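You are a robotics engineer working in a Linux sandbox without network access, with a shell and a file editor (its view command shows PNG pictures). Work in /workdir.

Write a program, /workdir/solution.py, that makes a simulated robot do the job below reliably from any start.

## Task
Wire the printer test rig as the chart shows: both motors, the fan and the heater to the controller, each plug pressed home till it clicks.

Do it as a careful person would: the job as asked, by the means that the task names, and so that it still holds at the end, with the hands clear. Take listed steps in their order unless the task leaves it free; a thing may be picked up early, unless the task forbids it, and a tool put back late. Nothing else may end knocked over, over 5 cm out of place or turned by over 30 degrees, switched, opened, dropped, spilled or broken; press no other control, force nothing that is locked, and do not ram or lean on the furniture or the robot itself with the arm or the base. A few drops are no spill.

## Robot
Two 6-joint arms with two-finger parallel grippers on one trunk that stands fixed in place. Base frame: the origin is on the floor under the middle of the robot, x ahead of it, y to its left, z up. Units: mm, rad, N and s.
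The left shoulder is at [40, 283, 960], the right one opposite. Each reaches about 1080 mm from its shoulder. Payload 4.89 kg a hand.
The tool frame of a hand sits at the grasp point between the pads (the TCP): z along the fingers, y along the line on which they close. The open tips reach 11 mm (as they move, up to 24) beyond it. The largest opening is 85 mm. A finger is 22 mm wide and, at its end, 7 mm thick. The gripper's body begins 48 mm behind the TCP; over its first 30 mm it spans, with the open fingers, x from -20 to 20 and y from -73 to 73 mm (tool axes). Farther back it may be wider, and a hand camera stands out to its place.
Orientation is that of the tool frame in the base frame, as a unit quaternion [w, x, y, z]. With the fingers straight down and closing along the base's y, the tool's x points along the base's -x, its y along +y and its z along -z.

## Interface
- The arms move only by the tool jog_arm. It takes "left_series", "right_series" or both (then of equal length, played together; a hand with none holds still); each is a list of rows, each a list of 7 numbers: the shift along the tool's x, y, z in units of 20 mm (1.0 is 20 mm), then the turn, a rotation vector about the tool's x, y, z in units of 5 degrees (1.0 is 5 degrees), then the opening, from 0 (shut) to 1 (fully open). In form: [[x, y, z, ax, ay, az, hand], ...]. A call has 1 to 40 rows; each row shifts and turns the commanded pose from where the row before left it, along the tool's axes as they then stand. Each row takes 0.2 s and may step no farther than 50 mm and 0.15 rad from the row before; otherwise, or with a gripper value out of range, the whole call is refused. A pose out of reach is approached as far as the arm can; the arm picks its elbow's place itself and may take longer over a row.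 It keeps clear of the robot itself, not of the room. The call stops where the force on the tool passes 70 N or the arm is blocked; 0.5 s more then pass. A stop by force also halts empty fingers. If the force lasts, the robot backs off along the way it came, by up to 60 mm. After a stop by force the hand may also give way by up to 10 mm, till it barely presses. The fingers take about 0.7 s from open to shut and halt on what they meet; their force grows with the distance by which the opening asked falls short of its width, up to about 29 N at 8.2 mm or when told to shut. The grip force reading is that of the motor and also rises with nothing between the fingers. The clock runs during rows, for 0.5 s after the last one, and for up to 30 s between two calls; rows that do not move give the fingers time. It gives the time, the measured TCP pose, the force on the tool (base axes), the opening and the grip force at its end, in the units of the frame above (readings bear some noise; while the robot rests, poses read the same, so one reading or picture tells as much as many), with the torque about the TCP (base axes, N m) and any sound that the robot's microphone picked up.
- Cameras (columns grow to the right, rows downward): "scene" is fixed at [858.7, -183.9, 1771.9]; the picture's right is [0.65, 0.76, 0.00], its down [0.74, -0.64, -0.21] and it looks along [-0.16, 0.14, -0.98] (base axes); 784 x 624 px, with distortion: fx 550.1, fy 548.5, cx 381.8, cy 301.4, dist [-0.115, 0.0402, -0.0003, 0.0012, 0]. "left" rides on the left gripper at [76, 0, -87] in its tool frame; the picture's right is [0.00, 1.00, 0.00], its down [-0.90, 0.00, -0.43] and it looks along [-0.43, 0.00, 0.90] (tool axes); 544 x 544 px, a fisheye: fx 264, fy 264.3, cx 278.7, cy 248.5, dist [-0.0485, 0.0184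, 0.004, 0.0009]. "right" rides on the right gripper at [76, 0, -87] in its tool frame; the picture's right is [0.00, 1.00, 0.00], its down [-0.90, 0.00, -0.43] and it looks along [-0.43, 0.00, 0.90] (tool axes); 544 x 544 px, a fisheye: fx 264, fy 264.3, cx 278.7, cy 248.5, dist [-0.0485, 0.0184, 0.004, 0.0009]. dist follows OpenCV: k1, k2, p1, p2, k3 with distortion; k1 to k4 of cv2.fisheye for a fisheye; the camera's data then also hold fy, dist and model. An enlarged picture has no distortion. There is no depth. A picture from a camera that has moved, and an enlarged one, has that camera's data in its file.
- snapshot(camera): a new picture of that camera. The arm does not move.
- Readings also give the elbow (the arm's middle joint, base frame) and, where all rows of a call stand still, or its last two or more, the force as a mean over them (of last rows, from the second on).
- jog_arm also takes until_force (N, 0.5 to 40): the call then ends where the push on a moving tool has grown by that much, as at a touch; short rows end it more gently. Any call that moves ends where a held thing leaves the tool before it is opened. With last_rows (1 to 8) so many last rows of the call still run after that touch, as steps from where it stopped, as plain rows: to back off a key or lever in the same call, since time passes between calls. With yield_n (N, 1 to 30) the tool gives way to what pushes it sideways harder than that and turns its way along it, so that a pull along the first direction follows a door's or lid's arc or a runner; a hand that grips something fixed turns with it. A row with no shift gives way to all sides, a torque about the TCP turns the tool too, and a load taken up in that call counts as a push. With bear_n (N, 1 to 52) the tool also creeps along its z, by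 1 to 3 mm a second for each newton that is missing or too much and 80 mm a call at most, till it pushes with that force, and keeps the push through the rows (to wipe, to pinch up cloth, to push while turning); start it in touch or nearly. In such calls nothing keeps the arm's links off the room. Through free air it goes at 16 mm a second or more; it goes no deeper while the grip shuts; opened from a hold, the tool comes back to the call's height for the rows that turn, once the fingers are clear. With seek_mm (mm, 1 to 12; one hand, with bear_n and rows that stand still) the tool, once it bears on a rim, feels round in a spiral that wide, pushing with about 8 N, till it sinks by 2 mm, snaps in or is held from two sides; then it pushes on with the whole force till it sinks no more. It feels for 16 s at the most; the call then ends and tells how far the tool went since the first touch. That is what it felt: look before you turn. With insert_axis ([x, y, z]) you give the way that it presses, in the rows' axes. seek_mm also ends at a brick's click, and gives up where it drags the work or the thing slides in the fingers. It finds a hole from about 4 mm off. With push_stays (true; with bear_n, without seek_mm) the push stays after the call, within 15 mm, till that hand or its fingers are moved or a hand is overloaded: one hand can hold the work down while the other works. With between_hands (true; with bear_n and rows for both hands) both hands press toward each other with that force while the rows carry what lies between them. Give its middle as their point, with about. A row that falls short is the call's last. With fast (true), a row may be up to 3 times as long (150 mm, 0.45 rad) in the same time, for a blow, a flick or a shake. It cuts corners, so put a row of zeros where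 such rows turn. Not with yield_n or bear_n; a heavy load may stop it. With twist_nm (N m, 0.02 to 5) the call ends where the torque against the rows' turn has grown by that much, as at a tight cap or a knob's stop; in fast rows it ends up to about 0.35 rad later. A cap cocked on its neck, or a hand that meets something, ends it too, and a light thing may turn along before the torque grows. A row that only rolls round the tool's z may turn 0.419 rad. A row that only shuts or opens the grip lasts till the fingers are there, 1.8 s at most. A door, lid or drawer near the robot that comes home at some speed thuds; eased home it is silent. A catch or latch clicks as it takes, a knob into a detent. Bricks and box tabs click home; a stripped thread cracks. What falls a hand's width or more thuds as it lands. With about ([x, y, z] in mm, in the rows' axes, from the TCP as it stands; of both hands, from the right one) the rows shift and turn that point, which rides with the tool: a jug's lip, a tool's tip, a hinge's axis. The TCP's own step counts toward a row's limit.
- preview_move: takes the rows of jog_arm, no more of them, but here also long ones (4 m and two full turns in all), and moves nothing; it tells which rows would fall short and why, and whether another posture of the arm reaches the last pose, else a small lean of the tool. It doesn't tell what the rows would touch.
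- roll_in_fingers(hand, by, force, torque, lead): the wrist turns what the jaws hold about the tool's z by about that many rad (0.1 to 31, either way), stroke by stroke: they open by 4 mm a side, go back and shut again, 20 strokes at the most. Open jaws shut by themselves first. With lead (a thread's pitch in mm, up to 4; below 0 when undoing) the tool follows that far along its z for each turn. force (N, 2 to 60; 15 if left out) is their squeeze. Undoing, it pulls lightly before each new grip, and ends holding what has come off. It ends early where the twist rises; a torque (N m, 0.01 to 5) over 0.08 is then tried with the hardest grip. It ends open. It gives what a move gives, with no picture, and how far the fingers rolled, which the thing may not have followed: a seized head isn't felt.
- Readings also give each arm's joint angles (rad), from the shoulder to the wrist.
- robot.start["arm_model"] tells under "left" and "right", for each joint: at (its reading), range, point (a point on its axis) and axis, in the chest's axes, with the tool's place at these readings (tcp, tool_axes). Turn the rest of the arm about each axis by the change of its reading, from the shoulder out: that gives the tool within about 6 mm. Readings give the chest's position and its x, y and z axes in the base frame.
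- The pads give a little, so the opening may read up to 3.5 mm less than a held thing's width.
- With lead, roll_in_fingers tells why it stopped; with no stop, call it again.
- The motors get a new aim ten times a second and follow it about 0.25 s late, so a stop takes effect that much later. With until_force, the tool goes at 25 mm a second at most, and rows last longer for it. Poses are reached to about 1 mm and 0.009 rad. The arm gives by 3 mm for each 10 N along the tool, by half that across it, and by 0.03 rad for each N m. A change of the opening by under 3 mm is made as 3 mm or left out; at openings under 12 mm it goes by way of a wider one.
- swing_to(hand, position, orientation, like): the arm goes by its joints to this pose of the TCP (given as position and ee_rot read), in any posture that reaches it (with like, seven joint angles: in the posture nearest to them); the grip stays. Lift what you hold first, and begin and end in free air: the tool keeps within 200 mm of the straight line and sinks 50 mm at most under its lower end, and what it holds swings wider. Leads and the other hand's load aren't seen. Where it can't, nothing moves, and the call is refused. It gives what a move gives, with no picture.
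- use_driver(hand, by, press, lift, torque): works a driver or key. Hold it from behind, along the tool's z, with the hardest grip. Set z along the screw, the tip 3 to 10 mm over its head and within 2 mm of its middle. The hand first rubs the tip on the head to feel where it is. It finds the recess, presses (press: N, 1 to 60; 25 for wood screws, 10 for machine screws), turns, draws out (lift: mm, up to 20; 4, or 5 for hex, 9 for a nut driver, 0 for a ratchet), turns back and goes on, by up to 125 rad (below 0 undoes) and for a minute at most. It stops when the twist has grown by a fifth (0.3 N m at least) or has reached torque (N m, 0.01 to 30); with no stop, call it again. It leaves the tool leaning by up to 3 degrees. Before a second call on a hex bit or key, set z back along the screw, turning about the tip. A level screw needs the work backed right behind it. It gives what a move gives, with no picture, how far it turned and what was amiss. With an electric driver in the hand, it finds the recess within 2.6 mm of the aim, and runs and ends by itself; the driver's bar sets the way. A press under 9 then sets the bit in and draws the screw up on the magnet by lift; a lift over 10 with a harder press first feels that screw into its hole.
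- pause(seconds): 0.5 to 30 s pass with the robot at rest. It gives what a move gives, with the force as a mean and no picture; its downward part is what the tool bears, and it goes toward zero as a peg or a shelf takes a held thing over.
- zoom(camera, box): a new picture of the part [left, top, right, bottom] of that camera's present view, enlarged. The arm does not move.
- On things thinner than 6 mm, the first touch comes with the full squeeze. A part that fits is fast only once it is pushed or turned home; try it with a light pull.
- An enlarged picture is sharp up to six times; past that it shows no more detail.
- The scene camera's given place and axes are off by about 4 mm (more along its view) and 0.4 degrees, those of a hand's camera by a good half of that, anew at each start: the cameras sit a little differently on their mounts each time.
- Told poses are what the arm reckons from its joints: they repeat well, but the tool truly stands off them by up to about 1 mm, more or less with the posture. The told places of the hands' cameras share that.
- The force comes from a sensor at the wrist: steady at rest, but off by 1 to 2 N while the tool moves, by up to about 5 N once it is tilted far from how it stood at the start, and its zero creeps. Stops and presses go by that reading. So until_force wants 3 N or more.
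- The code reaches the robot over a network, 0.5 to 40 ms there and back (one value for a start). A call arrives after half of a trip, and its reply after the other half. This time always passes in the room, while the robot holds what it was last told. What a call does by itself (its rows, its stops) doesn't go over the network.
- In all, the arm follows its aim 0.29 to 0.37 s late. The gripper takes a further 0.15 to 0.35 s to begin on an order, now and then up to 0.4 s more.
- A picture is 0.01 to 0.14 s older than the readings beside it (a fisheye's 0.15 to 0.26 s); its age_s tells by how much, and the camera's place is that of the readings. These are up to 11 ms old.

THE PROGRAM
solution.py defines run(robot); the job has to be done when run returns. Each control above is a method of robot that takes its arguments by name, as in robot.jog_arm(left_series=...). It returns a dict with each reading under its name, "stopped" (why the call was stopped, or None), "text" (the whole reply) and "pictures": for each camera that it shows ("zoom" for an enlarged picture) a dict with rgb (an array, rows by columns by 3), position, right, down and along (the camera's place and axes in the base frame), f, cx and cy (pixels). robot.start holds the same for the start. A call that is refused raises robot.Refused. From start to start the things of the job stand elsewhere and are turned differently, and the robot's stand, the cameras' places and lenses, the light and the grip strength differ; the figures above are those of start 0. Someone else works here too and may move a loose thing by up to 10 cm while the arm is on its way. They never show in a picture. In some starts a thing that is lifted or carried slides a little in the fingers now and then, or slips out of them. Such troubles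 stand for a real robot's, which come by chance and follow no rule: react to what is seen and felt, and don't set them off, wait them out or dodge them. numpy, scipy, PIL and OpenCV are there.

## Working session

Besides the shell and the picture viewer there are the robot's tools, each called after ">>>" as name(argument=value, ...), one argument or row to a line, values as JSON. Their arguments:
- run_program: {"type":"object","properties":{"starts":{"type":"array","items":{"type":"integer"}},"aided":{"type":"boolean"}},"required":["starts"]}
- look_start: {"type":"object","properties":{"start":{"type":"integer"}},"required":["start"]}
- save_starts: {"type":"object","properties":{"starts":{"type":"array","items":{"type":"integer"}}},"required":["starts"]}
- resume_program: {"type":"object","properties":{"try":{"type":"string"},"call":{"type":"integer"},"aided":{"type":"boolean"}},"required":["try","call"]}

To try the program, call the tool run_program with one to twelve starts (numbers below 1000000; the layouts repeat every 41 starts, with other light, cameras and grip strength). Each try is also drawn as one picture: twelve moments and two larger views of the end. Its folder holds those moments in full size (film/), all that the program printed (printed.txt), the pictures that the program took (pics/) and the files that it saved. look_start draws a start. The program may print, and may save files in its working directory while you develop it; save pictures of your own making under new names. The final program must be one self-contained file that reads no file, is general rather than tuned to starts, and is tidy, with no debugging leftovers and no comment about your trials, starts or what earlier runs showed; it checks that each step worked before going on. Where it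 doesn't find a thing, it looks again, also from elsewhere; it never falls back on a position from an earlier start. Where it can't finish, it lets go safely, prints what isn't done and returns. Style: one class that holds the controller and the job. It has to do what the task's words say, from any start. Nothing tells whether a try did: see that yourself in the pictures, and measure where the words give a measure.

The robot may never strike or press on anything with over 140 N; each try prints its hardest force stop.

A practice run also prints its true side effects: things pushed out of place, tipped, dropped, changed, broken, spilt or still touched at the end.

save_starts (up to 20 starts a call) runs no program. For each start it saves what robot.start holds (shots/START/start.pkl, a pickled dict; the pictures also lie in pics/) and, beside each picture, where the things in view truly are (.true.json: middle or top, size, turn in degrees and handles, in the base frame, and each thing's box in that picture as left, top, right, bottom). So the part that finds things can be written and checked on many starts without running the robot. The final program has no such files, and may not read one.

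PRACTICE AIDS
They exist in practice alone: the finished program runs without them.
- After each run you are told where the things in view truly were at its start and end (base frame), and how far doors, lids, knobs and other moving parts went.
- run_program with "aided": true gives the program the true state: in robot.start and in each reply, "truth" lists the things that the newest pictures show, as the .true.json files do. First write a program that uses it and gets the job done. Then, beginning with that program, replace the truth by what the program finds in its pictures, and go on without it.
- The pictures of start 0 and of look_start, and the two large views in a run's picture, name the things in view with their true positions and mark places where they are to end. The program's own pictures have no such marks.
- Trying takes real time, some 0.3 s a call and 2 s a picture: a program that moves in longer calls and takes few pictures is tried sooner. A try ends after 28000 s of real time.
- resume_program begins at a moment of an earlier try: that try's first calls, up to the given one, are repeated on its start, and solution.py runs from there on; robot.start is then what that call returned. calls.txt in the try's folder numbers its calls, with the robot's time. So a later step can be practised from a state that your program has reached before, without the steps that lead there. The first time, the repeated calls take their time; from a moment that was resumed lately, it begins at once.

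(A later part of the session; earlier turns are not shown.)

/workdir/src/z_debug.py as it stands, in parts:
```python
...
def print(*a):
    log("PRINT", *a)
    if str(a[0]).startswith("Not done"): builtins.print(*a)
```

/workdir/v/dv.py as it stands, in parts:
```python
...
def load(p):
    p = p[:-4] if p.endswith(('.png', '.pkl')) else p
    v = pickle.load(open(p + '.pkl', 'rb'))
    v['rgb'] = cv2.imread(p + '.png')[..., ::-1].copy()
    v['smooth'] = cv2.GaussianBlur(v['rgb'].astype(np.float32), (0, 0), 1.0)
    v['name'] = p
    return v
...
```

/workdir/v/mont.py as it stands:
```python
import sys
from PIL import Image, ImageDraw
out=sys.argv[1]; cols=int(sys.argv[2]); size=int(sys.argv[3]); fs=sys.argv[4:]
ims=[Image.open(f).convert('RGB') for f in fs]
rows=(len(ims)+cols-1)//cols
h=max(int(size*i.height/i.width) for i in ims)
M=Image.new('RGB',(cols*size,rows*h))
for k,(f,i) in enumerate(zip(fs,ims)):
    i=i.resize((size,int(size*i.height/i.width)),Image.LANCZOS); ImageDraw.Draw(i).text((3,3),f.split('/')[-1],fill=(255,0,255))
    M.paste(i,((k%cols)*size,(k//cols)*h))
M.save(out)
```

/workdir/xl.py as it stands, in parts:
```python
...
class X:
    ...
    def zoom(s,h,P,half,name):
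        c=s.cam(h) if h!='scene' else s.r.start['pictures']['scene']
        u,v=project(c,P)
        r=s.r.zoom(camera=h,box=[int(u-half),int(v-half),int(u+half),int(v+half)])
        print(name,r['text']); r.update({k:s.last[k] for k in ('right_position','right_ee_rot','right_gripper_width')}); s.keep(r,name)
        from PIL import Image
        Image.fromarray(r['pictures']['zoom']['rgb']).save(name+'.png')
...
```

View /tmp/m.png

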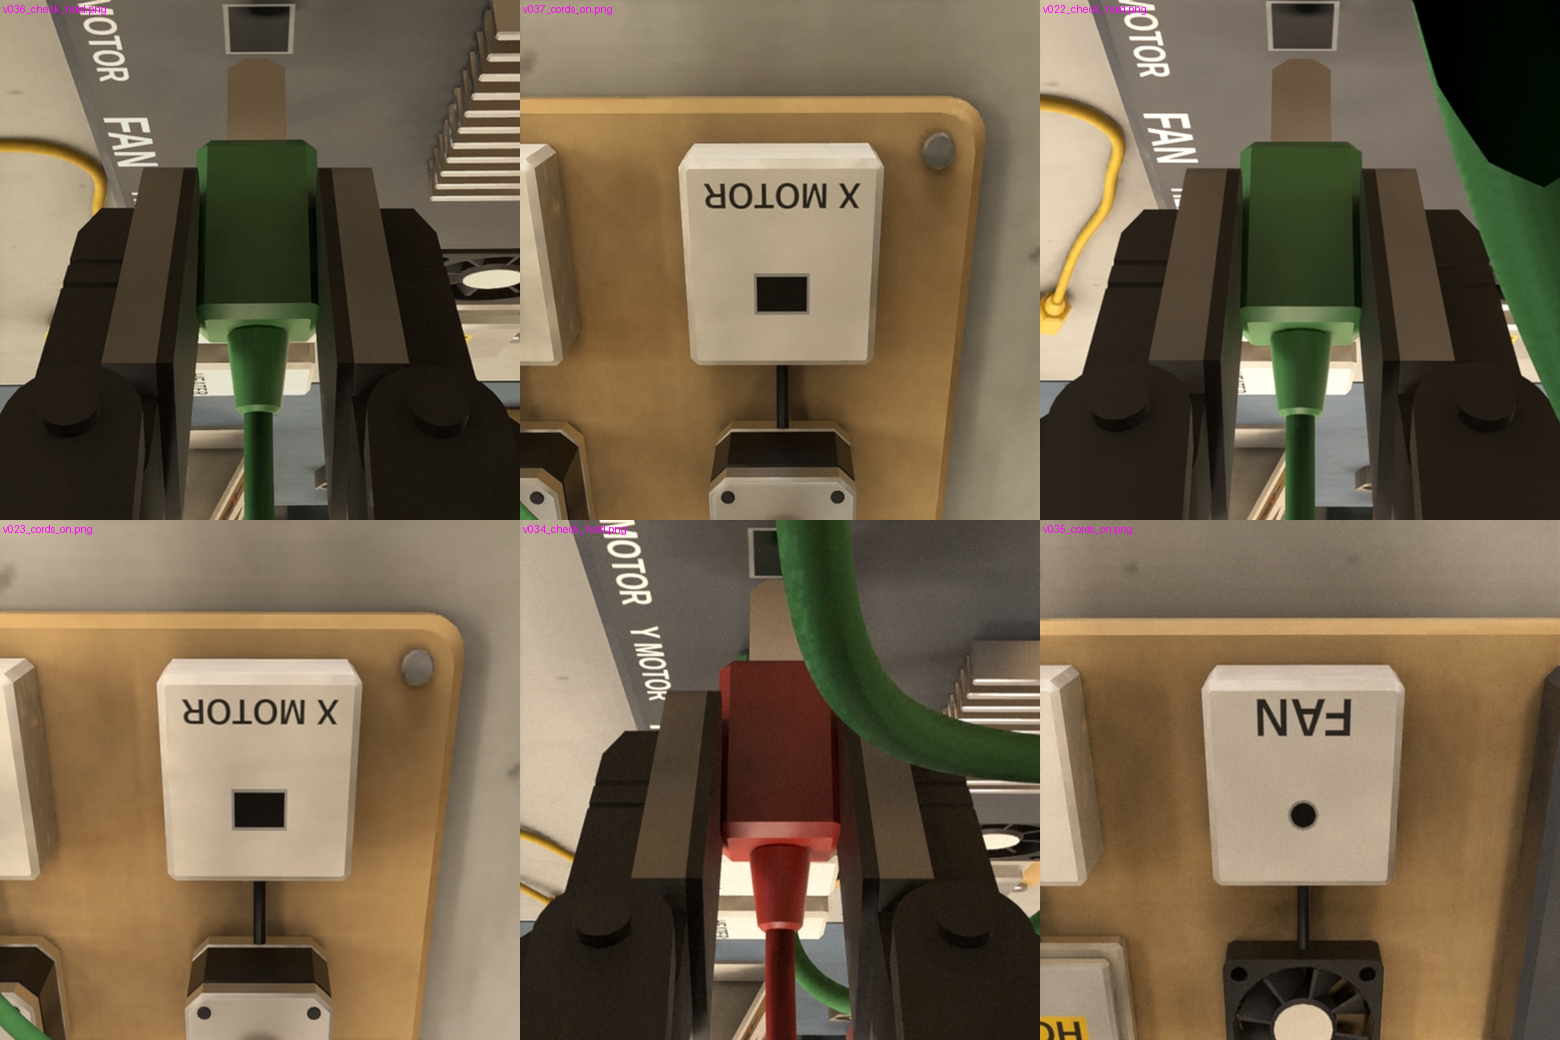

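```bash
cd /workdir && sed -n 158,166p runs/019_start5/calls.txt | cut -c1-150; cat > solution.py <<'E'
import numpy as np, cv2
def run(robot):
    s = robot.snapshot(camera="scene")["pictures"]["scene"]
    p = np.array(robot.start["right_position"]) + (-40, 0, 40)
    d = p - s["position"]
    u = s["cx"] + s["f"] * (d @ s["right"]) / (d @ s["along"]); v = s["cy"] + s["f"] * (d @ s["down"]) / (d @ s["along"])
    z = robot.zoom(camera="scene", box=[int(u-110), int(v-90), int(u+110), int(v+90)])["pictures"]["zoom"]
    cv2.imwrite("scene_z.png", z["rgb"][..., ::-1])
    cv2.imwrite("hand.png", robot.snapshot(camera="right")["pictures"]["right"]["rgb"][..., ::-1])
E
```

```text
158 242.2 s jog_arm
159 243.2 s jog_arm
160 244.2 s jog_arm
161 245.2 s jog_arm
162 247.4 s jog_arm
163 250.0 s jog_arm
164 253.7 s jog_arm
165 254.7 s pause
166 254.7 s zoom
```

>>> resume_program(
  try="019_start5",
  call=161,
  aided=true,
)

```text
start 5: the program ran to its end; ended at 245 s after 3 calls; force stops 0; side effects: rig green lead a is still touched; rig green lead is still touched; picture: runs/020_start5/film.png
truly, at the start (base frame, mm): red lead middle [427.0, -252.0, 743.0]; red plug middle [316.0, -229.0, 747.0], turned -23.0 degrees; red plug middle [333.0, -189.0, 747.0], turned -14.0 degrees; green lead middle [375.0, -96.0, 743.0]; green plug middle [262.0, -96.0, 747.0], turned -18.0 degrees; green plug middle [271.0, -53.0, 747.0], turned -1.0 degrees; blue lead middle [719.0, -212.0, 742.0]; blue plug middle [823.0, -251.0, 746.0], turned 128.0 degrees; blue plug middle [831.0, -208.0, 746.0], turned 175.0 degrees; yellow lead middle [809.0, -101.0, 742.0]; yellow plug middle [908.0, -148.0, 746.0], turned -176.0 degrees; yellow plug middle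 [921.0, -106.0, 746.0], turned 154.0 degrees; wiring chart middle [632.0, 242.0, 873.0], turned -2.0 degrees
truly, at the end (base frame, mm): red lead middle [427.0, -252.0, 743.0]; red plug middle [316.0, -229.0, 747.0], turned -23.0 degrees; red plug middle [333.0, -189.0, 747.0], turned -14.0 degrees; green lead middle [557.0, 9.0, 886.0]; green plug middle [610.0, -18.0, 791.0], turned 0.0 degrees; green plug middle [480.0, -18.0, 791.0], turned 0.0 degrees; blue lead middle [719.0, -212.0, 742.0]; blue plug middle [823.0, -251.0, 746.0], turned 128.0 degrees; blue plug middle [831.0, -208.0, 746.0], turned 175.0 degrees; yellow lead middle [809.0, -101.0, 742.0]; yellow plug middle [908.0, -148.0, 746.0], turned -176.0 degrees; yellow plug middle [921.0, -106.0, 746.0], turned 154.0 degrees; wiring chart middle [632.0, 242.0, 873.0], turned -2.0 degrees
```

```bash
cd /workdir && ls runs/020_start5 runs/020_start5/film; python3 -c "
from PIL import Image
im=Image.open('runs/020_start5/film.png'); print(im.size)
w,h=im.size
im.crop((0,int(h*0.55),w,h)).save('/tmp/e.png')"; python3 v/mont.py /tmp/m.png 2 700 runs/020_start5/scene_z.png runs/020_start5/hand.png
```

```text
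runs/020_start5:
calls.txt
film
film.png
hand.png
pics
printed.txt
scene_z.png
solution.py

runs/020_start5/film:
00_0s.png
01_20s.png
02_36s.png
03_56s.png
04_74s.png
05_92s.png
06_113s.png
07_136s.png
08_163s.png
09_197s.png
10_231s.png
11_245s.png
(1280, 1000)
```

View /tmp/m.png

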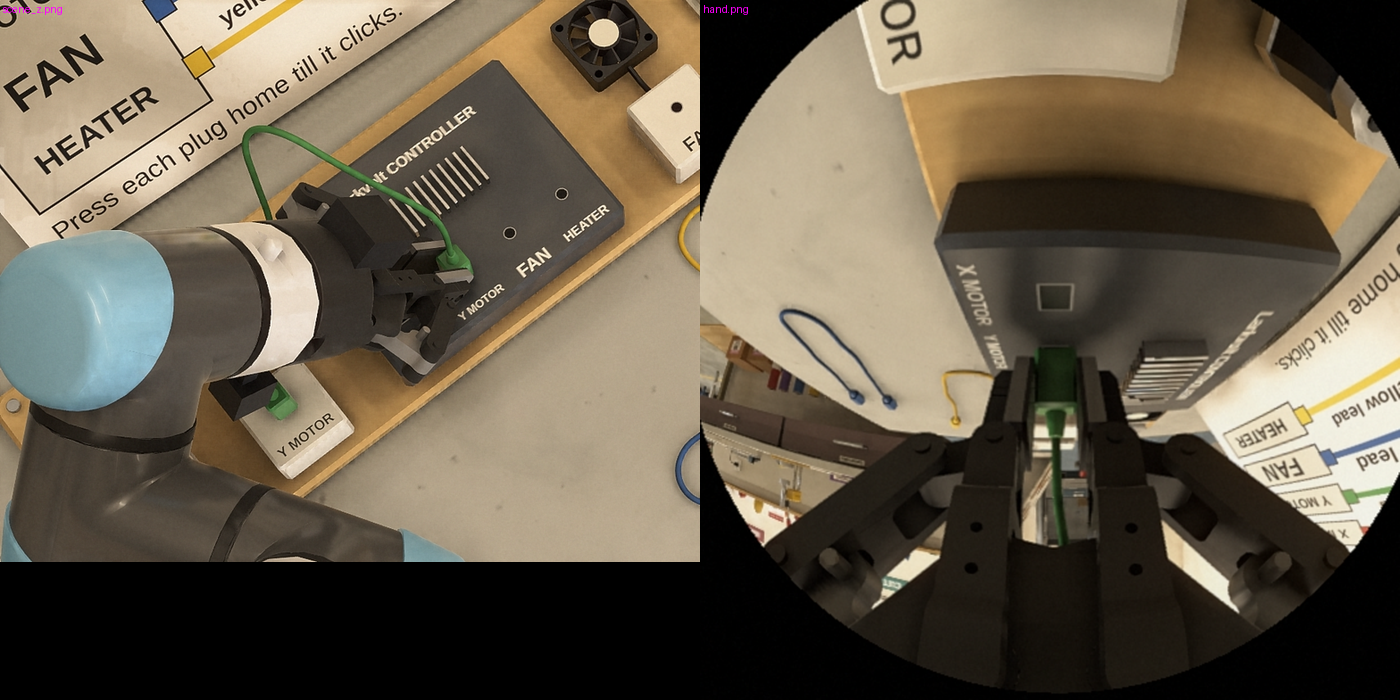

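View /tmp/e.png

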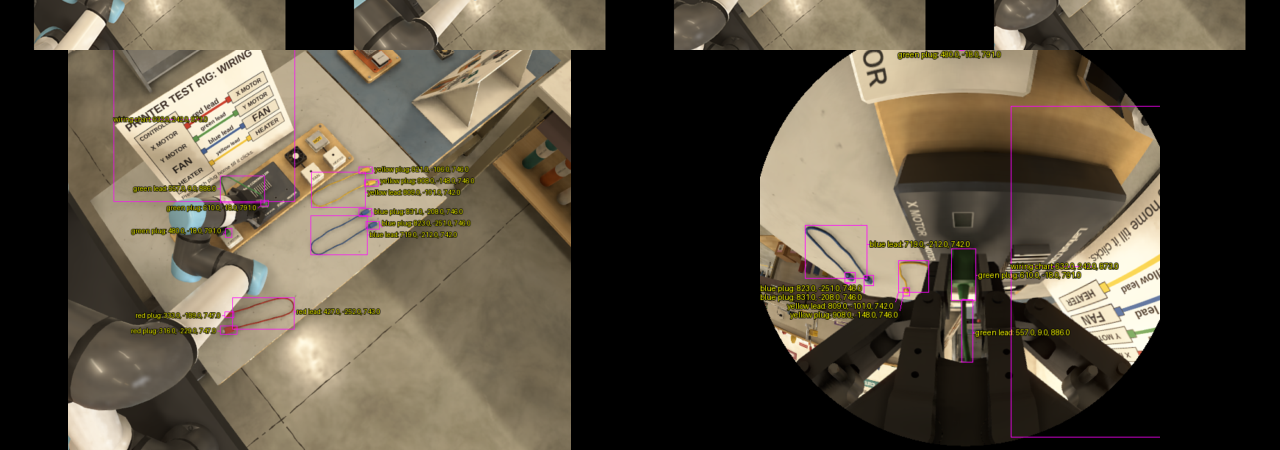

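>>> resume_program(
  try="019_start5",
  call=163,
  aided=true,
)

```text
start 5: the program ran to its end; ended at 250 s after 3 calls; force stops 0; side effects: rig green lead is still touched; picture: runs/021_start5/film.png
truly, at the start (base frame, mm): red lead middle [427.0, -252.0, 743.0]; red plug middle [316.0, -229.0, 747.0], turned -23.0 degrees; red plug middle [333.0, -189.0, 747.0], turned -14.0 degrees; green lead middle [375.0, -96.0, 743.0]; green plug middle [262.0, -96.0, 747.0], turned -18.0 degrees; green plug middle [271.0, -53.0, 747.0], turned -1.0 degrees; blue lead middle [719.0, -212.0, 742.0]; blue plug middle [823.0, -251.0, 746.0], turned 128.0 degrees; blue plug middle [831.0, -208.0, 746.0], turned 175.0 degrees; yellow lead middle [809.0, -101.0, 742.0]; yellow plug middle [908.0, -148.0, 746.0], turned -176.0 degrees; yellow plug middle [921.0, -106.0, 746.0], turned 154.0 degrees; wiring chart middle [632.0, 242.0, 873.0], turned -2.0 degrees
truly, at the end (base frame, mm): red lead middle [427.0, -252.0, 743.0]; red plug middle [316.0, -229.0, 747.0], turned -23.0 degrees; red plug middle [333.0, -189.0, 747.0], turned -14.0 degrees; green lead middle [541.0, -19.0, 899.0]; green plug middle [610.0, -18.0, 791.0], turned 0.0 degrees; green plug middle [480.0, -18.0, 791.0], turned 0.0 degrees; blue lead middle [719.0, -212.0, 742.0]; blue plug middle [823.0, -251.0, 746.0], turned 128.0 degrees; blue plug middle [831.0, -208.0, 746.0], turned 175.0 degrees; yellow lead middle [809.0, -101.0, 742.0]; yellow plug middle [908.0, -148.0, 746.0], turned -176.0 degrees; yellow plug middle [921.0, -106.0, 746.0], turned 154.0 degrees; wiring chart middle [632.0, 242.0, 873.0], turned -2.0 degrees
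```

>>> resume_program(
  try="019_start2",
  call=169,
  aided=true,
)

```text
start 2: the program ran to its end; ended at 246 s after 3 calls; force stops 0; side effects: rig red lead is still touched; picture: runs/022_start2/film.png
truly, at the start (base frame, mm): red lead middle [366.0, -177.0, 743.0]; red plug middle [261.0, -136.0, 747.0], turned -32.0 degrees; red plug middle [285.0, -99.0, 747.0], turned -24.0 degrees; green lead middle [502.0, 1.0, 743.0]; green plug middle [405.0, -52.0, 747.0], turned 19.0 degrees; green plug middle [387.0, -12.0, 747.0], turned 46.0 degrees; blue lead middle [880.0, -94.0, 742.0]; blue plug middle [971.0, -157.0, 746.0], turned 147.0 degrees; blue plug middle [989.0, -119.0, 746.0], turned -44.0 degrees; yellow lead middle [885.0, -47.0, 744.0]; yellow plug middle [998.0, -32.0, 746.0], turned 22.0 degrees; yellow plug middle [978.0, 9.0, 746.0], turned 142.0 degrees; wiring chart middle [613.0, 334.0, 873.0], turned -1.0 degrees
truly, at the end (base frame, mm): red lead middle [484.0, 78.0, 896.0]; red plug middle [568.0, 81.0, 792.0], turned 0.0 degrees; red plug middle [396.0, 82.0, 791.0], turned 0.0 degrees; green lead middle [554.0, 137.0, 814.0]; green plug middle [610.0, 82.0, 790.0], turned 180.0 degrees; green plug middle [480.0, 82.0, 791.0], turned 0.0 degrees; blue lead middle [880.0, -94.0, 742.0]; blue plug middle [971.0, -157.0, 746.0], turned 147.0 degrees; blue plug middle [989.0, -119.0, 746.0], turned -44.0 degrees; yellow lead middle [885.0, -47.0, 744.0]; yellow plug middle [998.0, -32.0, 746.0], turned 22.0 degrees; yellow plug middle [978.0, 9.0, 746.0], turned 142.0 degrees; wiring chart middle [613.0, 334.0, 873.0], turned -1.0 degrees
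```

>>> resume_program(
  try="019_start1",
  call=99,
  aided=true,
)

```text
start 1: the program ran to its end; ended at 144 s after 3 calls; force stops 0; side effects: rig green lead is still touched; picture: runs/023_start1/film.png
truly, at the start (base frame, mm): red lead middle [461.0, -211.0, 743.0]; red plug middle [371.0, -269.0, 747.0], turned 26.0 degrees; red plug middle [347.0, -232.0, 747.0], turned 73.0 degrees; green lead middle [576.0, -178.0, 743.0]; green plug middle [469.0, -142.0, 747.0], turned -39.0 degrees; green plug middle [492.0, -104.0, 747.0], turned -20.0 degrees; blue lead middle [850.0, -268.0, 742.0]; blue plug middle [961.0, -273.0, 746.0], turned 147.0 degrees; blue plug middle [955.0, -230.0, 746.0], turned -166.0 degrees; yellow lead middle [836.0, -108.0, 742.0]; yellow plug middle [933.0, -163.0, 746.0], turned 178.0 degrees; yellow plug middle [947.0, -121.0, 746.0], turned 156.0 degrees; wiring chart middle [709.0, 233.0, 873.0], turned 2.0 degrees
truly, at the end (base frame, mm): red lead middle [461.0, -211.0, 743.0]; red plug middle [371.0, -269.0, 747.0], turned 26.0 degrees; red plug middle [347.0, -232.0, 747.0], turned 73.0 degrees; green lead middle [590.0, -19.0, 898.0]; green plug middle [660.0, -18.0, 790.0], turned 1.0 degrees; green plug middle [530.0, -18.0, 790.0], turned 0.0 degrees; blue lead middle [850.0, -268.0, 742.0]; blue plug middle [961.0, -273.0, 746.0], turned 147.0 degrees; blue plug middle [955.0, -230.0, 746.0], turned -166.0 degrees; yellow lead middle [836.0, -108.0, 742.0]; yellow plug middle [933.0, -163.0, 746.0], turned 178.0 degrees; yellow plug middle [947.0, -121.0, 746.0], turned 156.0 degrees; wiring chart middle [709.0, 233.0, 873.0], turned 2.0 degrees
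```

```bash
cd /workdir && python3 v/mont.py /tmp/m.png 3 520 runs/021_start5/scene_z.png runs/022_start2/scene_z.png runs/023_start1/scene_z.png runs/021_start5/hand.png  runs/022_start2/hand.png  runs/023_start1/hand.png
```

```text
(no output)
```

View /tmp/m.png

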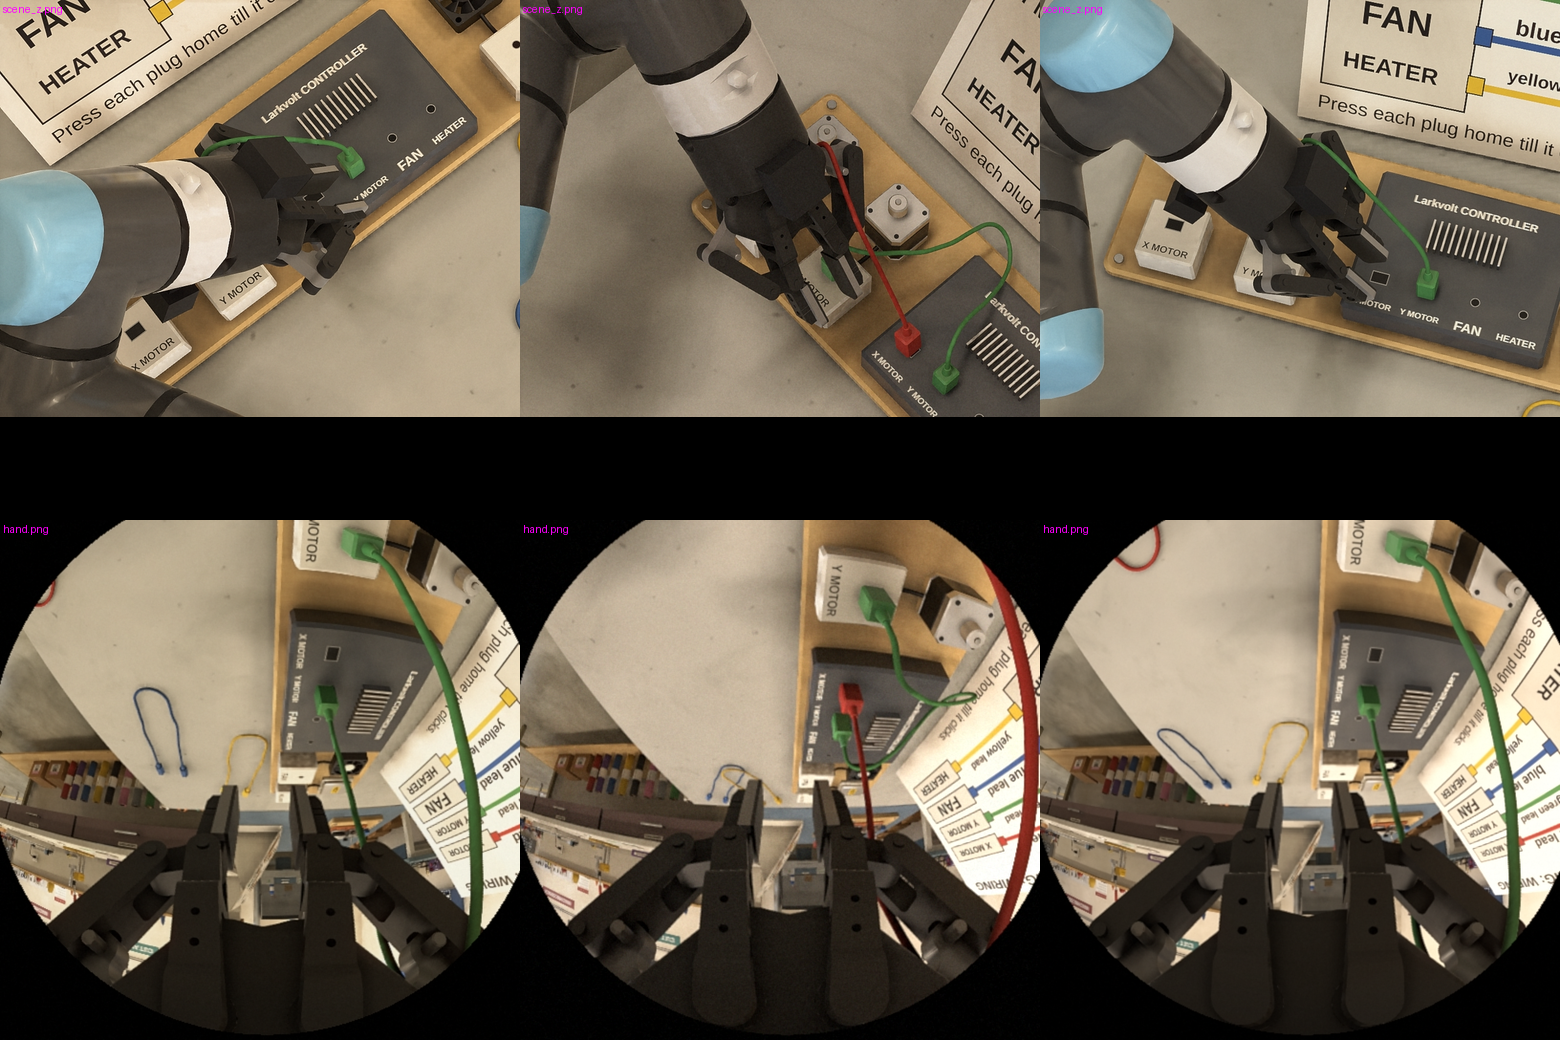

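```bash
cd /workdir && awk '/^> connect.*#399/,/^> connect.*#463/' runs/019_start5/log.txt | cut -c1-170 | grep -v "^> cords_on\|^< cords_on" | head -70
```

```text
> connect [Y motor,controller] #399
    400 t572.5 P[609.8   1.5 935.2]z[  0  13 -99]x[  0 -99 -13] F [ 0.8 -0.9 -0.4] w 25.6 0.2 
    pic v083_cords_on
> fetch [Y motor,controller] #402
    403 t575.5 P[ 430.3 -124.1  999.1]z[   1    0 -100]x[   0 -100    0] F [ 0.9 -0.6 -1.1] w 25.6 0.0 
    pic v084_fetch
> measure Y motor P[ 262.4 -178.6  747.7]z[-100   -9    0]x[  0   0 100] #405
    406 t579.8 P[ 298.7 -176.1  884. ]z[ 14   1 -99]x[-99  -9 -14] F [ 0.7 -1.1  0.1] w 25.6 0.1 
    pic v085_measure
< fit_plug [P[ 265.5 -177.5  748.2]z[-100   -3    0]x[  0   0 100],0.66]
    409 t582.7 P[ 378.9 -176.5  838.8]z[-50   0 -86]x[-86   0  50] F [ 1.4  0.5 -0.8] w 25.6 0.0 
    pic v086_measure
< fit_plug [P[ 258.2 -178.   740.6]z[-99  -5  12]x[12  1 99],0.63]
< fit_plug [P[ 262.4 -177.2  749.4]z[-99  -3  13]x[13 -1 99],0.51]
< fit_plug [P[ 262.7 -177.   749.6]z[-100   -2   10]x[10 -5 99],0.51]
< fit_plug [P[ 258.  -178.   738.8]z[-100   -5    3]x[  3   0 100],0.60]
< fit_plug [P[ 257.9 -178.   738.6]z[-100   -5    2]x[  2   0 100],0.61]
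< fit_plug [P[ 262.4 -177.3  748.2]z[-100   -3    4]x[  4   0 100],0.47]
< fit_plug [P[ 266.9 -177.1  759.1]z[-74  -2  67]x[67  5 74],0.59]
< fit_plug [P[ 266.9 -177.1  759.1]z[-74  -2  67]x[67  5 74],0.59]
< fit_plug [P[ 266.9 -177.2  759.1]z[-74  -3  67]x[67  5 75],0.57]
< measure [{..},P[ 258.2 -178.   740.6]z[-99  -5  12]x[12  1 99]]
< finger_room [45.00,45.00]
> relocate [Y motor,controller] P[ 262.4 -178.6  747.7]z[-100   -9    0]x[  0   0 100] #411
> plan_relocation [Y motor,controller] P[ 262.4 -178.6  747.7]z[-100   -9    0]x[  0   0 100] #411
    412 t587.9 P[ 314.  -169.3  944.3]z[  0  14 -99]x[  0 -99 -14] F [ 0.  -0.8 -0.5] w 25.6 0.1 
    pic v087_plan_relocation
    415 t591.3 P[ 336.9 -259.1  924.8]z[-15  56 -82]x[ 21 -79 -58] F [ 0.2 -0.7  0.4] w 25.6 0.1 
    pic v088_plan_relocation
    418 t599.0 P[ 229.4 -150.9  924.6]z[ 55 -15 -82]x[-79  21 -58] F [-1.2 -3.6 -0.5] w 25.6 0.0 
    pic v089_plan_relocation
< plan_relocation [P[ 313.8 -174.6  764.7]z[   0    0 -100]x[-99 -11   0],75.32,[P[ 367.3 -197.9  847. ]z[   0    0 -100]x[-87 -50   0],P[ 369.1 -196.8  794.3]z[   0    0
    421 t602.5 P[ 313.6 -174.4  814.6]z[   0    0 -100]x[-99 -11   0] F [ 0.2 -1.1  0.1] w 13.6 0.0 
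    422 t603.7 P[ 313.1 -174.8  770.4]z[   0    0 -100]x[-99 -11   0] F [ 0.3 -0.6 -0.2] w 13.6 0.2 
    423 t605.6 P[ 313.4 -174.9  764.4]z[   0    0 -100]x[-99 -11   0] F [ 0.5 -0.8 -0.7] w 13.6 0.1 {'until_force': 3} stopped in row 6 (right hand): the force on the too
    424 t607.4 P[ 313.7 -174.   764.3]z[   0    0 -100]x[-99 -11   0] F [ 0.2 -0.8 -0.6] w 2.4 27.2 
    425 t611.0 P[ 314.1 -175.   839.5]z[   0    0 -100]x[-99 -11   0] F [ 0.4 -1.2 -1.3] w 2.4 27.2 {'until_force': 7}
    426 t613.9 P[ 367.3 -197.5  847.6]z[   0    0 -100]x[-86 -50   0] F [ 0.  -0.9 -1. ] w 2.4 27.0 {'until_force': 8}
    427 t617.8 P[ 384.5 -187.9  771.4]z[   0    0 -100]x[-86 -50   0] F [ 0.7 -1.2 -0.6] w 2.4 26.9 {'until_force': 7}
    428 t619.6 P[ 384.5 -187.8  771.4]z[   0    0 -100]x[-86 -50   0] F [ 0.1 -1.3 -0.6] w 26.4 0.1 
    429 t620.8 P[ 385.1 -188.6  841.8]z[   0    0 -100]x[-86 -50   0] F [ 0.5 -1.1 -1.3] w 26.4 0.1 
! fetch Setback('the plug lay awkwardly and was moved')
! connect Setback('the plug lay awkwardly and was moved')
PRINT Y motor controller: the plug lay awkwardly and was moved
> recover [Y motor,controller] #429
    430 t622.2 P[ 385.2 -188.6  841.4]z[   0    0 -100]x[-86 -50   0] F [ 0.5 -0.9 -1. ] w 26.4 0.1 
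    431 t623.6 P[ 384.9 -188.6  911.4]z[   0    0 -100]x[-86 -50   0] F [ 0.7 -0.8 -1.3] w 26.4 0.0 
> connect [Y motor,controller] #431
    432 t626.1 P[610.9   0.3 933.7]z[  0  14 -99]x[  0 -99 -14] F [-0.1 -1.3 -0.6] w 26.4 0.0 
    pic v090_cords_on
> fetch [Y motor,controller] #434
    435 t629.2 P[ 430.2 -124.9  999.3]z[   0    1 -100]x[   0 -100   -1] F [ 0.6 -0.9 -0.7] w 26.4 0.1 
    pic v091_fetch
> measure Y motor P[ 343.  -217.2  747.7]z[-91 -42   0]x[  0   0 100] #437
    438 t632.7 P[ 376.3 -201.5  883.2]z[ 12   6 -99]x[-90 -42 -14] F [ 0.2 -1.6 -0.2] w 26.4 0.2 
    pic v092_measure
< fit_plug [P[ 345.9 -216.3  748.2]z[-88 -47   0]x[  0   0 100],0.64]
    441 t635.8 P[ 447.5 -164.7  839.1]z[-44 -23 -87]x[-77 -40  50] F [ 0.9  0.3 -1.5] w 26.4 0.0 
    pic v093_measure
< fit_plug [P[ 339.3 -220.2  740.3]z[-88 -46  11]x[ 9  6 99],0.59]
< fit_plug [P[ 339.3 -220.2  740.2]z[-88 -46  11]x[ 9  6 99],0.59]
< fit_plug [P[ 339.9 -219.9  743. ]z[-87 -44  22]x[19 13 97],0.61]
< fit_plug [P[ 343.4 -218.3  747.2]z[-88 -47  -7]x[ -8   0 100],0.46]
< fit_plug [P[ 342.9 -216.8  750.1]z[-90 -42  11]x[12 -1 99],0.51]
< fit_plug [P[ 339.1 -220.3  738.7]z[-89 -46   3]x[  2   3 100],0.59]
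< fit_plug [P[ 347.  -215.4  759.4]z[-67 -31  67]x[59 33 74],0.64]
< fit_plug [P[ 347.  -215.4  759.4]z[-67 -31  67]x[59 33 74],0.64]
< fit_plug [P[ 347.  -215.5  759.6]z[-67 -32  67]x[59 32 74],0.61]
< measure [{..},P[ 347.  -215.4  759.4]z[-67 -31  67]x[59 33 74]]
< finger_room [45.00,45.00]
```

```bash
cd /workdir && cat v/dv.py; python3 v/mont.py /tmp/m.png 3 520 runs/019_start5/d/v084*.png runs/019_start5/d/v085*.png runs/019_start5/d/v086*.png runs/019_start5/d/v091*.png runs/019_start5/d/v092*.png runs/019_start5/d/v093*.png; python3 -c "
import pickle
for v in ('v085_measure','v092_measure'):
  for t in pickle.load(open(f'runs/019_start5/d/{v}.truth','rb')):
    if 'green plug' in t['name']: print(v,t)"
```

```text
import sys, pickle, glob, numpy as np, cv2
sys.path.insert(0, '/workdir')
from core import *
np.set_printoptions(precision=1, suppress=True, linewidth=200)
def load(p):
    p = p[:-4] if p.endswith(('.png', '.pkl')) else p
    v = pickle.load(open(p + '.pkl', 'rb'))
    v['rgb'] = cv2.imread(p + '.png')[..., ::-1].copy()
    v['smooth'] = cv2.GaussianBlur(v['rgb'].astype(np.float32), (0, 0), 1.0)
    v['name'] = p
    return v
def fmt(v): return f"P{v[:3,3]}z{(v[:3,2]*100).round().astype(int)}x{(v[:3,0]*100).round().astype(int)}"
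v085_measure {'name': 'green plug', 'centre': [274.0, -177.0, 748.0], 'size': [15.0, 16.0, 47.0], 'yaw': 93.0, 'tilt': 90, 'foot_top_z': [740.0, 756.0]}
v085_measure {'name': 'green plug', 'centre': [479.0, -18.0, 791.0], 'size': [15.0, 16.0, 47.0], 'yaw': 0.0, 'tilt': 3, 'foot_top_z': [767.0, 815.0]}
v092_measure {'name': 'green plug', 'centre': [353.0, -213.0, 748.0], 'size': [15.0, 16.0, 47.0], 'yaw': 117.0, 'tilt': 90, 'foot_top_z': [740.0, 756.0]}
v092_measure {'name': 'green plug', 'centre': [479.0, -18.0, 791.0], 'size': [15.0, 16.0, 47.0], 'yaw': 0.0, 'tilt': 3, 'foot_top_z': [767.0, 815.0]}
```

View /tmp/m.png

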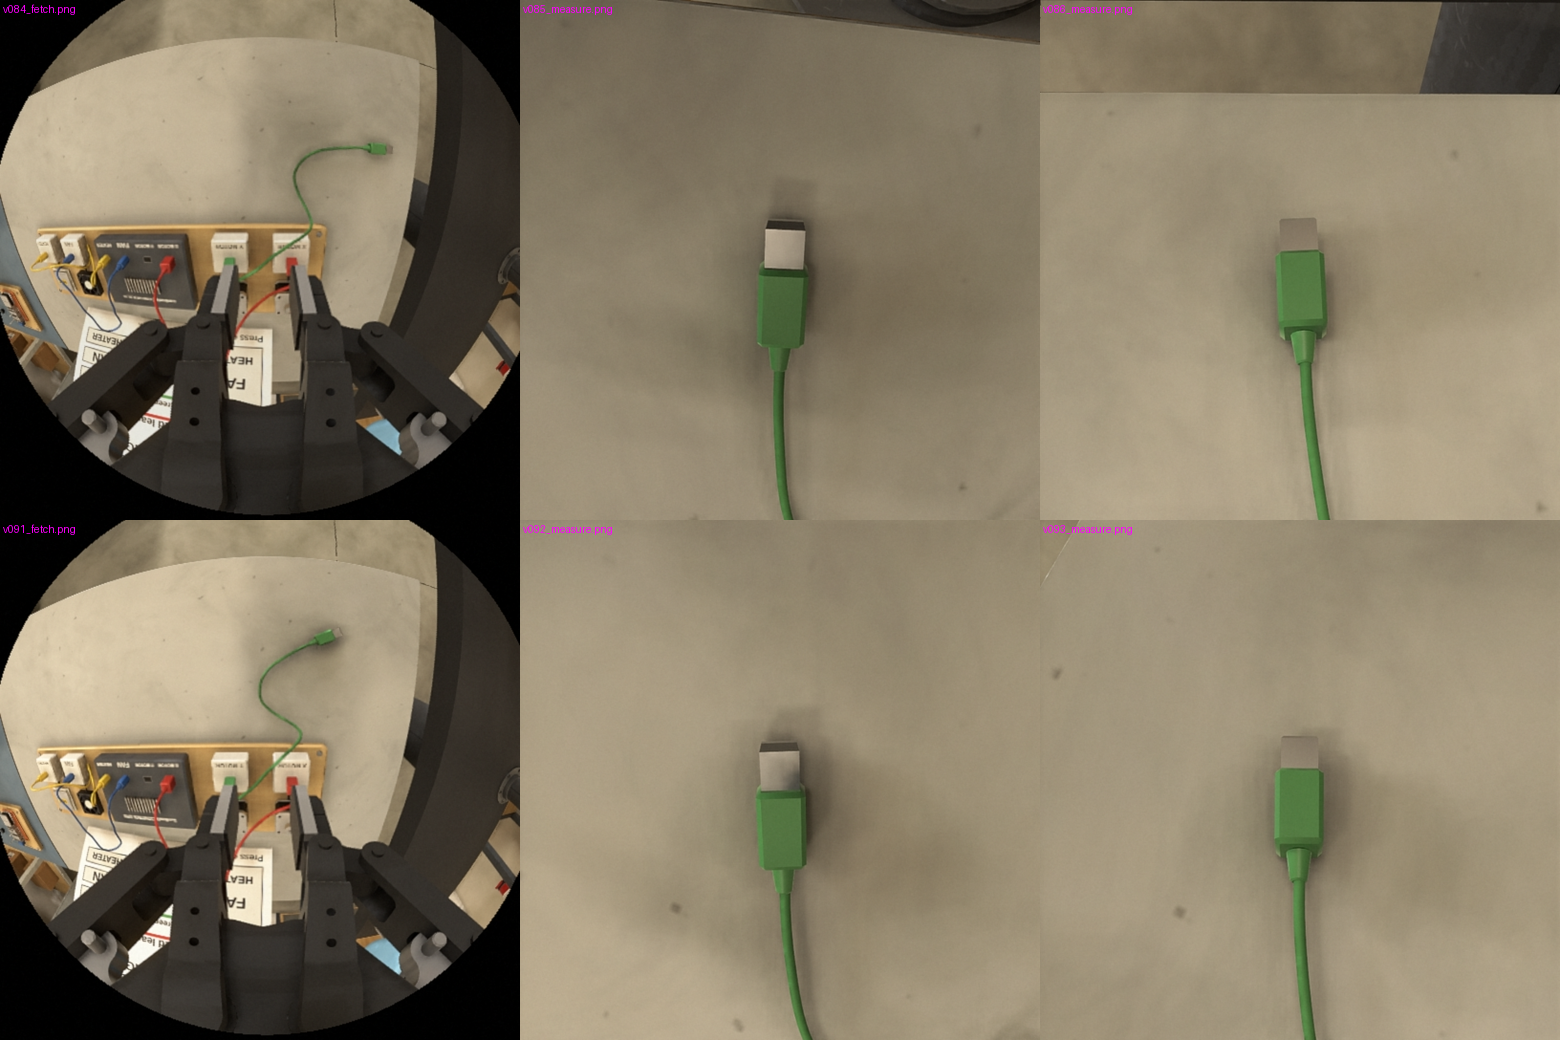

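```bash
cd /workdir && grep "adjust" runs/019_start15/log.txt | tail -2; awk '/^> insert.*/{c++} c==1' runs/019_start15/log.txt | cut -c1-150 | sed -n 1,75p
```

```text
    adjust P[630.5  81.6 781.1]z[  0   0 100]x[100   0   0] [1.  0.3 2.1] [-0.7  0.8 -1.3] [0.1 0.1 0.2 0.  0.1 0.1 0.1 0.  0.1 0.2 0.  0.3 0.2 0.2 0.4 0.4]
    adjust P[630.5  81.7 781. ]z[  0   0 100]x[100   0   0] [1.2 0.2 2.2] [-0.9  0.5 -1.3] [0.2 0.  0.1 0.2 0.1 0.2 0.1 0.1 0.1 0.3 0.1 0.3 0.2 0.2 0.4 0.4 0.2 0.3]
> insert [Y motor,device] #47
> way_in [Y motor,device] #47
< way_in [[0. 0. 0.]]
    48 t70.1 P[459.9  -8.9 878.7]z[ 77   3 -64]x[-64   3 -77] F [-0.1  2.1  0.2] w 16.4 39.4 
    49 t71.9 P[458.9  81.1 878.1]z[ 77   2 -63]x[-63   3 -77] F [0.3 2.4 0. ] w 16.4 39.8 
    50 t73.3 P[460.1  81.3 829.6]z[ 78   3 -63]x[-63   3 -77] F [0.4 2.4 0.1] w 16.4 39.4 
> check_hold #50
    pic v016_check_hold
      truth in tool green plug [ 1.4 -0.3 28.1] -3.0 0 [481.0, 82.0, 811.0]
< fit_held [P[481.2  82.3 801.9]z[   0    1 -100]x[-100   -1    0],0.00,0.70]
    53 t76.8 P[458.6  80.9 823.6]z[ 77   2 -63]x[-64   3 -77] F [ 0.7  2.1 -0.3] w 16.4 40.3 
> press 808.90 13.00 20 #53
    54 t78.0 P[458.9  81.4 820.7]z[ 77   2 -63]x[-64   3 -77] F [0.3 3.5 1.7] w 16.4 40.3 
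    55 t79.0 P[459.   81.5 819.4]z[ 77   2 -63]x[-63   3 -77] F [1.3 3.  3.4] w 16.4 39.5 
    56 t80.0 P[458.9  81.5 819.3]z[ 78   2 -63]x[-63   3 -78] F [0.9 1.4 8. ] w 16.4 40.1 
    57 t81.0 P[458.7  81.4 819.1]z[ 78   2 -63]x[-63   3 -78] F [ 0.5  0.7 12.5] w 16.4 39.5 
    58 t82.2 P[458.9  81.8 820.3]z[ 77   2 -63]x[-64   3 -77] F [0.5 2.4 1.1] w 16.4 39.6 
< press False
    59 t83.2 P[459.1  81.6 824.5]z[ 77   2 -63]x[-64   3 -77] F [ 0.3  1.7 -0.2] w 16.4 39.6 
    60 t84.0 P[459.4  80.1 829.5]z[ 77   3 -63]x[-63   3 -77] F [ 0.4  2.4 -0.4] w 16.4 39.6 
> check_hold #60
    pic v017_check_hold
      truth in tool green plug [ 1.4 -0.  27.7] -4.0 0 [480.0, 81.0, 811.0]
< fit_held [P[480.2  80.8 801.5]z[   0    1 -100]x[-100    0    0],0.00,0.71]
    63 t87.6 P[461.6  82.2 824.3]z[ 78   2 -63]x[-63   2 -78] F [0.7 2.4 0.2] w 16.4 39.8 
> press 809.05 13.00 20 #63
    64 t88.8 P[461.6  81.9 821.7]z[ 78   2 -63]x[-63   3 -78] F [0.8 2.3 2.7] w 16.4 39.6 
    65 t89.8 P[461.4  81.8 821.5]z[ 78   2 -62]x[-62   3 -78] F [0.7 1.7 7.5] w 16.4 39.2 
    66 t90.8 P[461.2  81.8 821.4]z[ 78   2 -62]x[-62   3 -78] F [ 0.4  1.1 11.5] w 16.4 40.2 
    67 t91.8 P[460.8  81.8 821.3]z[ 79   2 -61]x[-61   3 -79] F [ 0.3  1.  16.1] w 16.4 39.9 
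    68 t93.0 P[461.3  81.9 821.8]z[ 78   2 -63]x[-63   3 -78] F [1.4 2.4 0.8] w 16.4 39.8 
< press False
    69 t94.0 P[461.3  81.8 824.7]z[ 78   2 -63]x[-63   3 -78] F [ 0.   2.7 -0.1] w 16.4 39.6 
    70 t94.8 P[460.   81.4 830.3]z[ 78   2 -63]x[-63   2 -78] F [0.5 1.8 0. ] w 16.4 40.0 
> check_hold #70
    pic v018_check_hold
      truth in tool green plug [ 1.1  0.1 28. ] -3.0 1 [481.0, 82.0, 812.0]
< fit_held [P[481.2  81.9 802.4]z[   0    0 -100]x[-100    0    0],0.00,0.70]
    73 t98.3 P[457.5  81.2 823.8]z[ 78   2 -63]x[-63   2 -78] F [0.1 2.  0.2] w 16.4 39.4 
> press 809.05 13.00 20 #73
    74 t99.5 P[457.4  81.  821.2]z[ 78   2 -62]x[-62   3 -78] F [1.8 1.1 3.2] w 16.4 39.9 
    75 t100.5 P[458.2  81.5 819.3]z[ 78   2 -62]x[-62   3 -78] F [2.8 2.9 4.3] w 16.4 40.2 
    76 t101.5 P[458.2  81.3 818.8]z[ 78   2 -62]x[-62   3 -78] F [2.5 3.9 6.9] w 16.4 39.4 
    77 t102.5 P[458.1  81.5 818.4]z[ 79   2 -62]x[-62   3 -79] F [ 0.4  1.1 11.5] w 16.4 39.5 
    78 t103.4 P[457.9  81.4 818.2]z[ 79   2 -61]x[-61   3 -79] F [ 0.   0.8 15.6] w 16.4 39.9 
    79 t104.4 P[457.7  81.4 818. ]z[ 79   2 -61]x[-61   3 -79] F [-0.5  0.4 19.6] w 16.4 39.9 
    80 t105.4 P[457.3  81.5 818.1]z[ 79   2 -61]x[-61   3 -79] F [-0.6 -0.1 23.7] w 16.4 39.8 
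    81 t106.8 P[458.3  81.6 818.6]z[ 78   2 -62]x[-62   3 -78] F [1.9 1.9 1.4] w 16.4 40.0 
< press True
> let_go #81
    82 t108.6 P[457.8  80.7 818.7]z[ 78   2 -62]x[-62   3 -78] F [ 0.3  2.2 -0.1] w 25.9 0.0 
    83 t111.0 P[422.9  30.8 906. ]z[ 78   2 -63]x[-63   3 -78] F [ 0.6  2.6 -0.3] w 25.9 0.1 
> press_from_behind [Y motor,device] 9.55 #83
    84 t115.4 P[480.2  81.3 892.5]z[   0    0 -100]x[  1 100   0] F [-0.5  0.3 -0.2] w 25.9 0.1 
    85 t118.0 P[480.5  81.4 842.8]z[   0    0 -100]x[ -1 100   0] F [-0.4  0.3  0.7] w 25.9 0.1 {'until_force': 6}
    86 t120.0 P[480.5  81.5 842.8]z[   0    0 -100]x[ -1 100   0] F [-0.1  0.8  0.7] w 8.0 0.1 
> press 828.99 None 27 #86
    87 t121.2 P[480.6  81.5 839.2]z[   0    0 -100]x[ -1 100   0] F [0.3 0.7 0.2] w 8.0 0.0 
    88 t122.2 P[480.6  81.7 837.3]z[   0    0 -100]x[ -1 100   0] F [-0.1  1.   0.5] w 8.0 0.0 
    89 t123.2 P[480.7  81.8 835.2]z[   0    0 -100]x[ -1 100   0] F [0.7 0.7 0.8] w 8.0 0.1 
    90 t124.2 P[480.7  81.9 833.1]z[   1    0 -100]x[ -1 100   0] F [0.  0.8 0.3] w 8.0 0.1 
    91 t125.2 P[480.7  81.9 830.9]z[   1    0 -100]x[ -1 100   0] F [0.  0.3 0.3] w 8.0 0.0 
    92 t126.2 P[480.8  81.7 828.8]z[   1    0 -100]x[ -1 100   0] F [0.1 0.2 0.2] w 8.0 0.0 
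    93 t127.2 P[480.7  81.7 826.8]z[   0    0 -100]x[ -1 100   0] F [0.6 0.2 0.4] w 8.0 0.1 
    94 t128.0 P[480.7  81.7 826.9]z[   1    0 -100]x[ -1 100   0] F [0.5 0.3 0.3] w 8.0 0.0 
< press True
> let_go #94
    95 t130.0 P[480.7  82.  825.9]z[   1    0 -100]x[ -1 100   0] F [ 0.5  0.4 -0.1] w 25.9 0.1 
    96 t132.6 P[481.1  31.  931. ]z[   0    0 -100]x[ -1 100   0] F [-0.4  0.4 -0.1] w 25.9 0.1 
> standing_height [Y motor,device] #96
    97 t138.9 P[480.1  11.9 921.5]z[  0  71 -71]x[  0 -71 -71] F [0.4 0.5 0.9] w 25.9 0.0 
    pic v019_standing_height
< fit_plug [P[480.5  81.8 781. ]z[   0    0 -100]x[100   0   0],0.00]
< fit_plug [P[480.5  81.8 787. ]z[   0    0 -100]x[100   0   0],0.00]
    100 t142.2 P[435.5  28.3 922.7]z[ 45  54 -71]x[-45 -54 -71] F [0.7 1.6 0.5] w 25.9 0.1 
```

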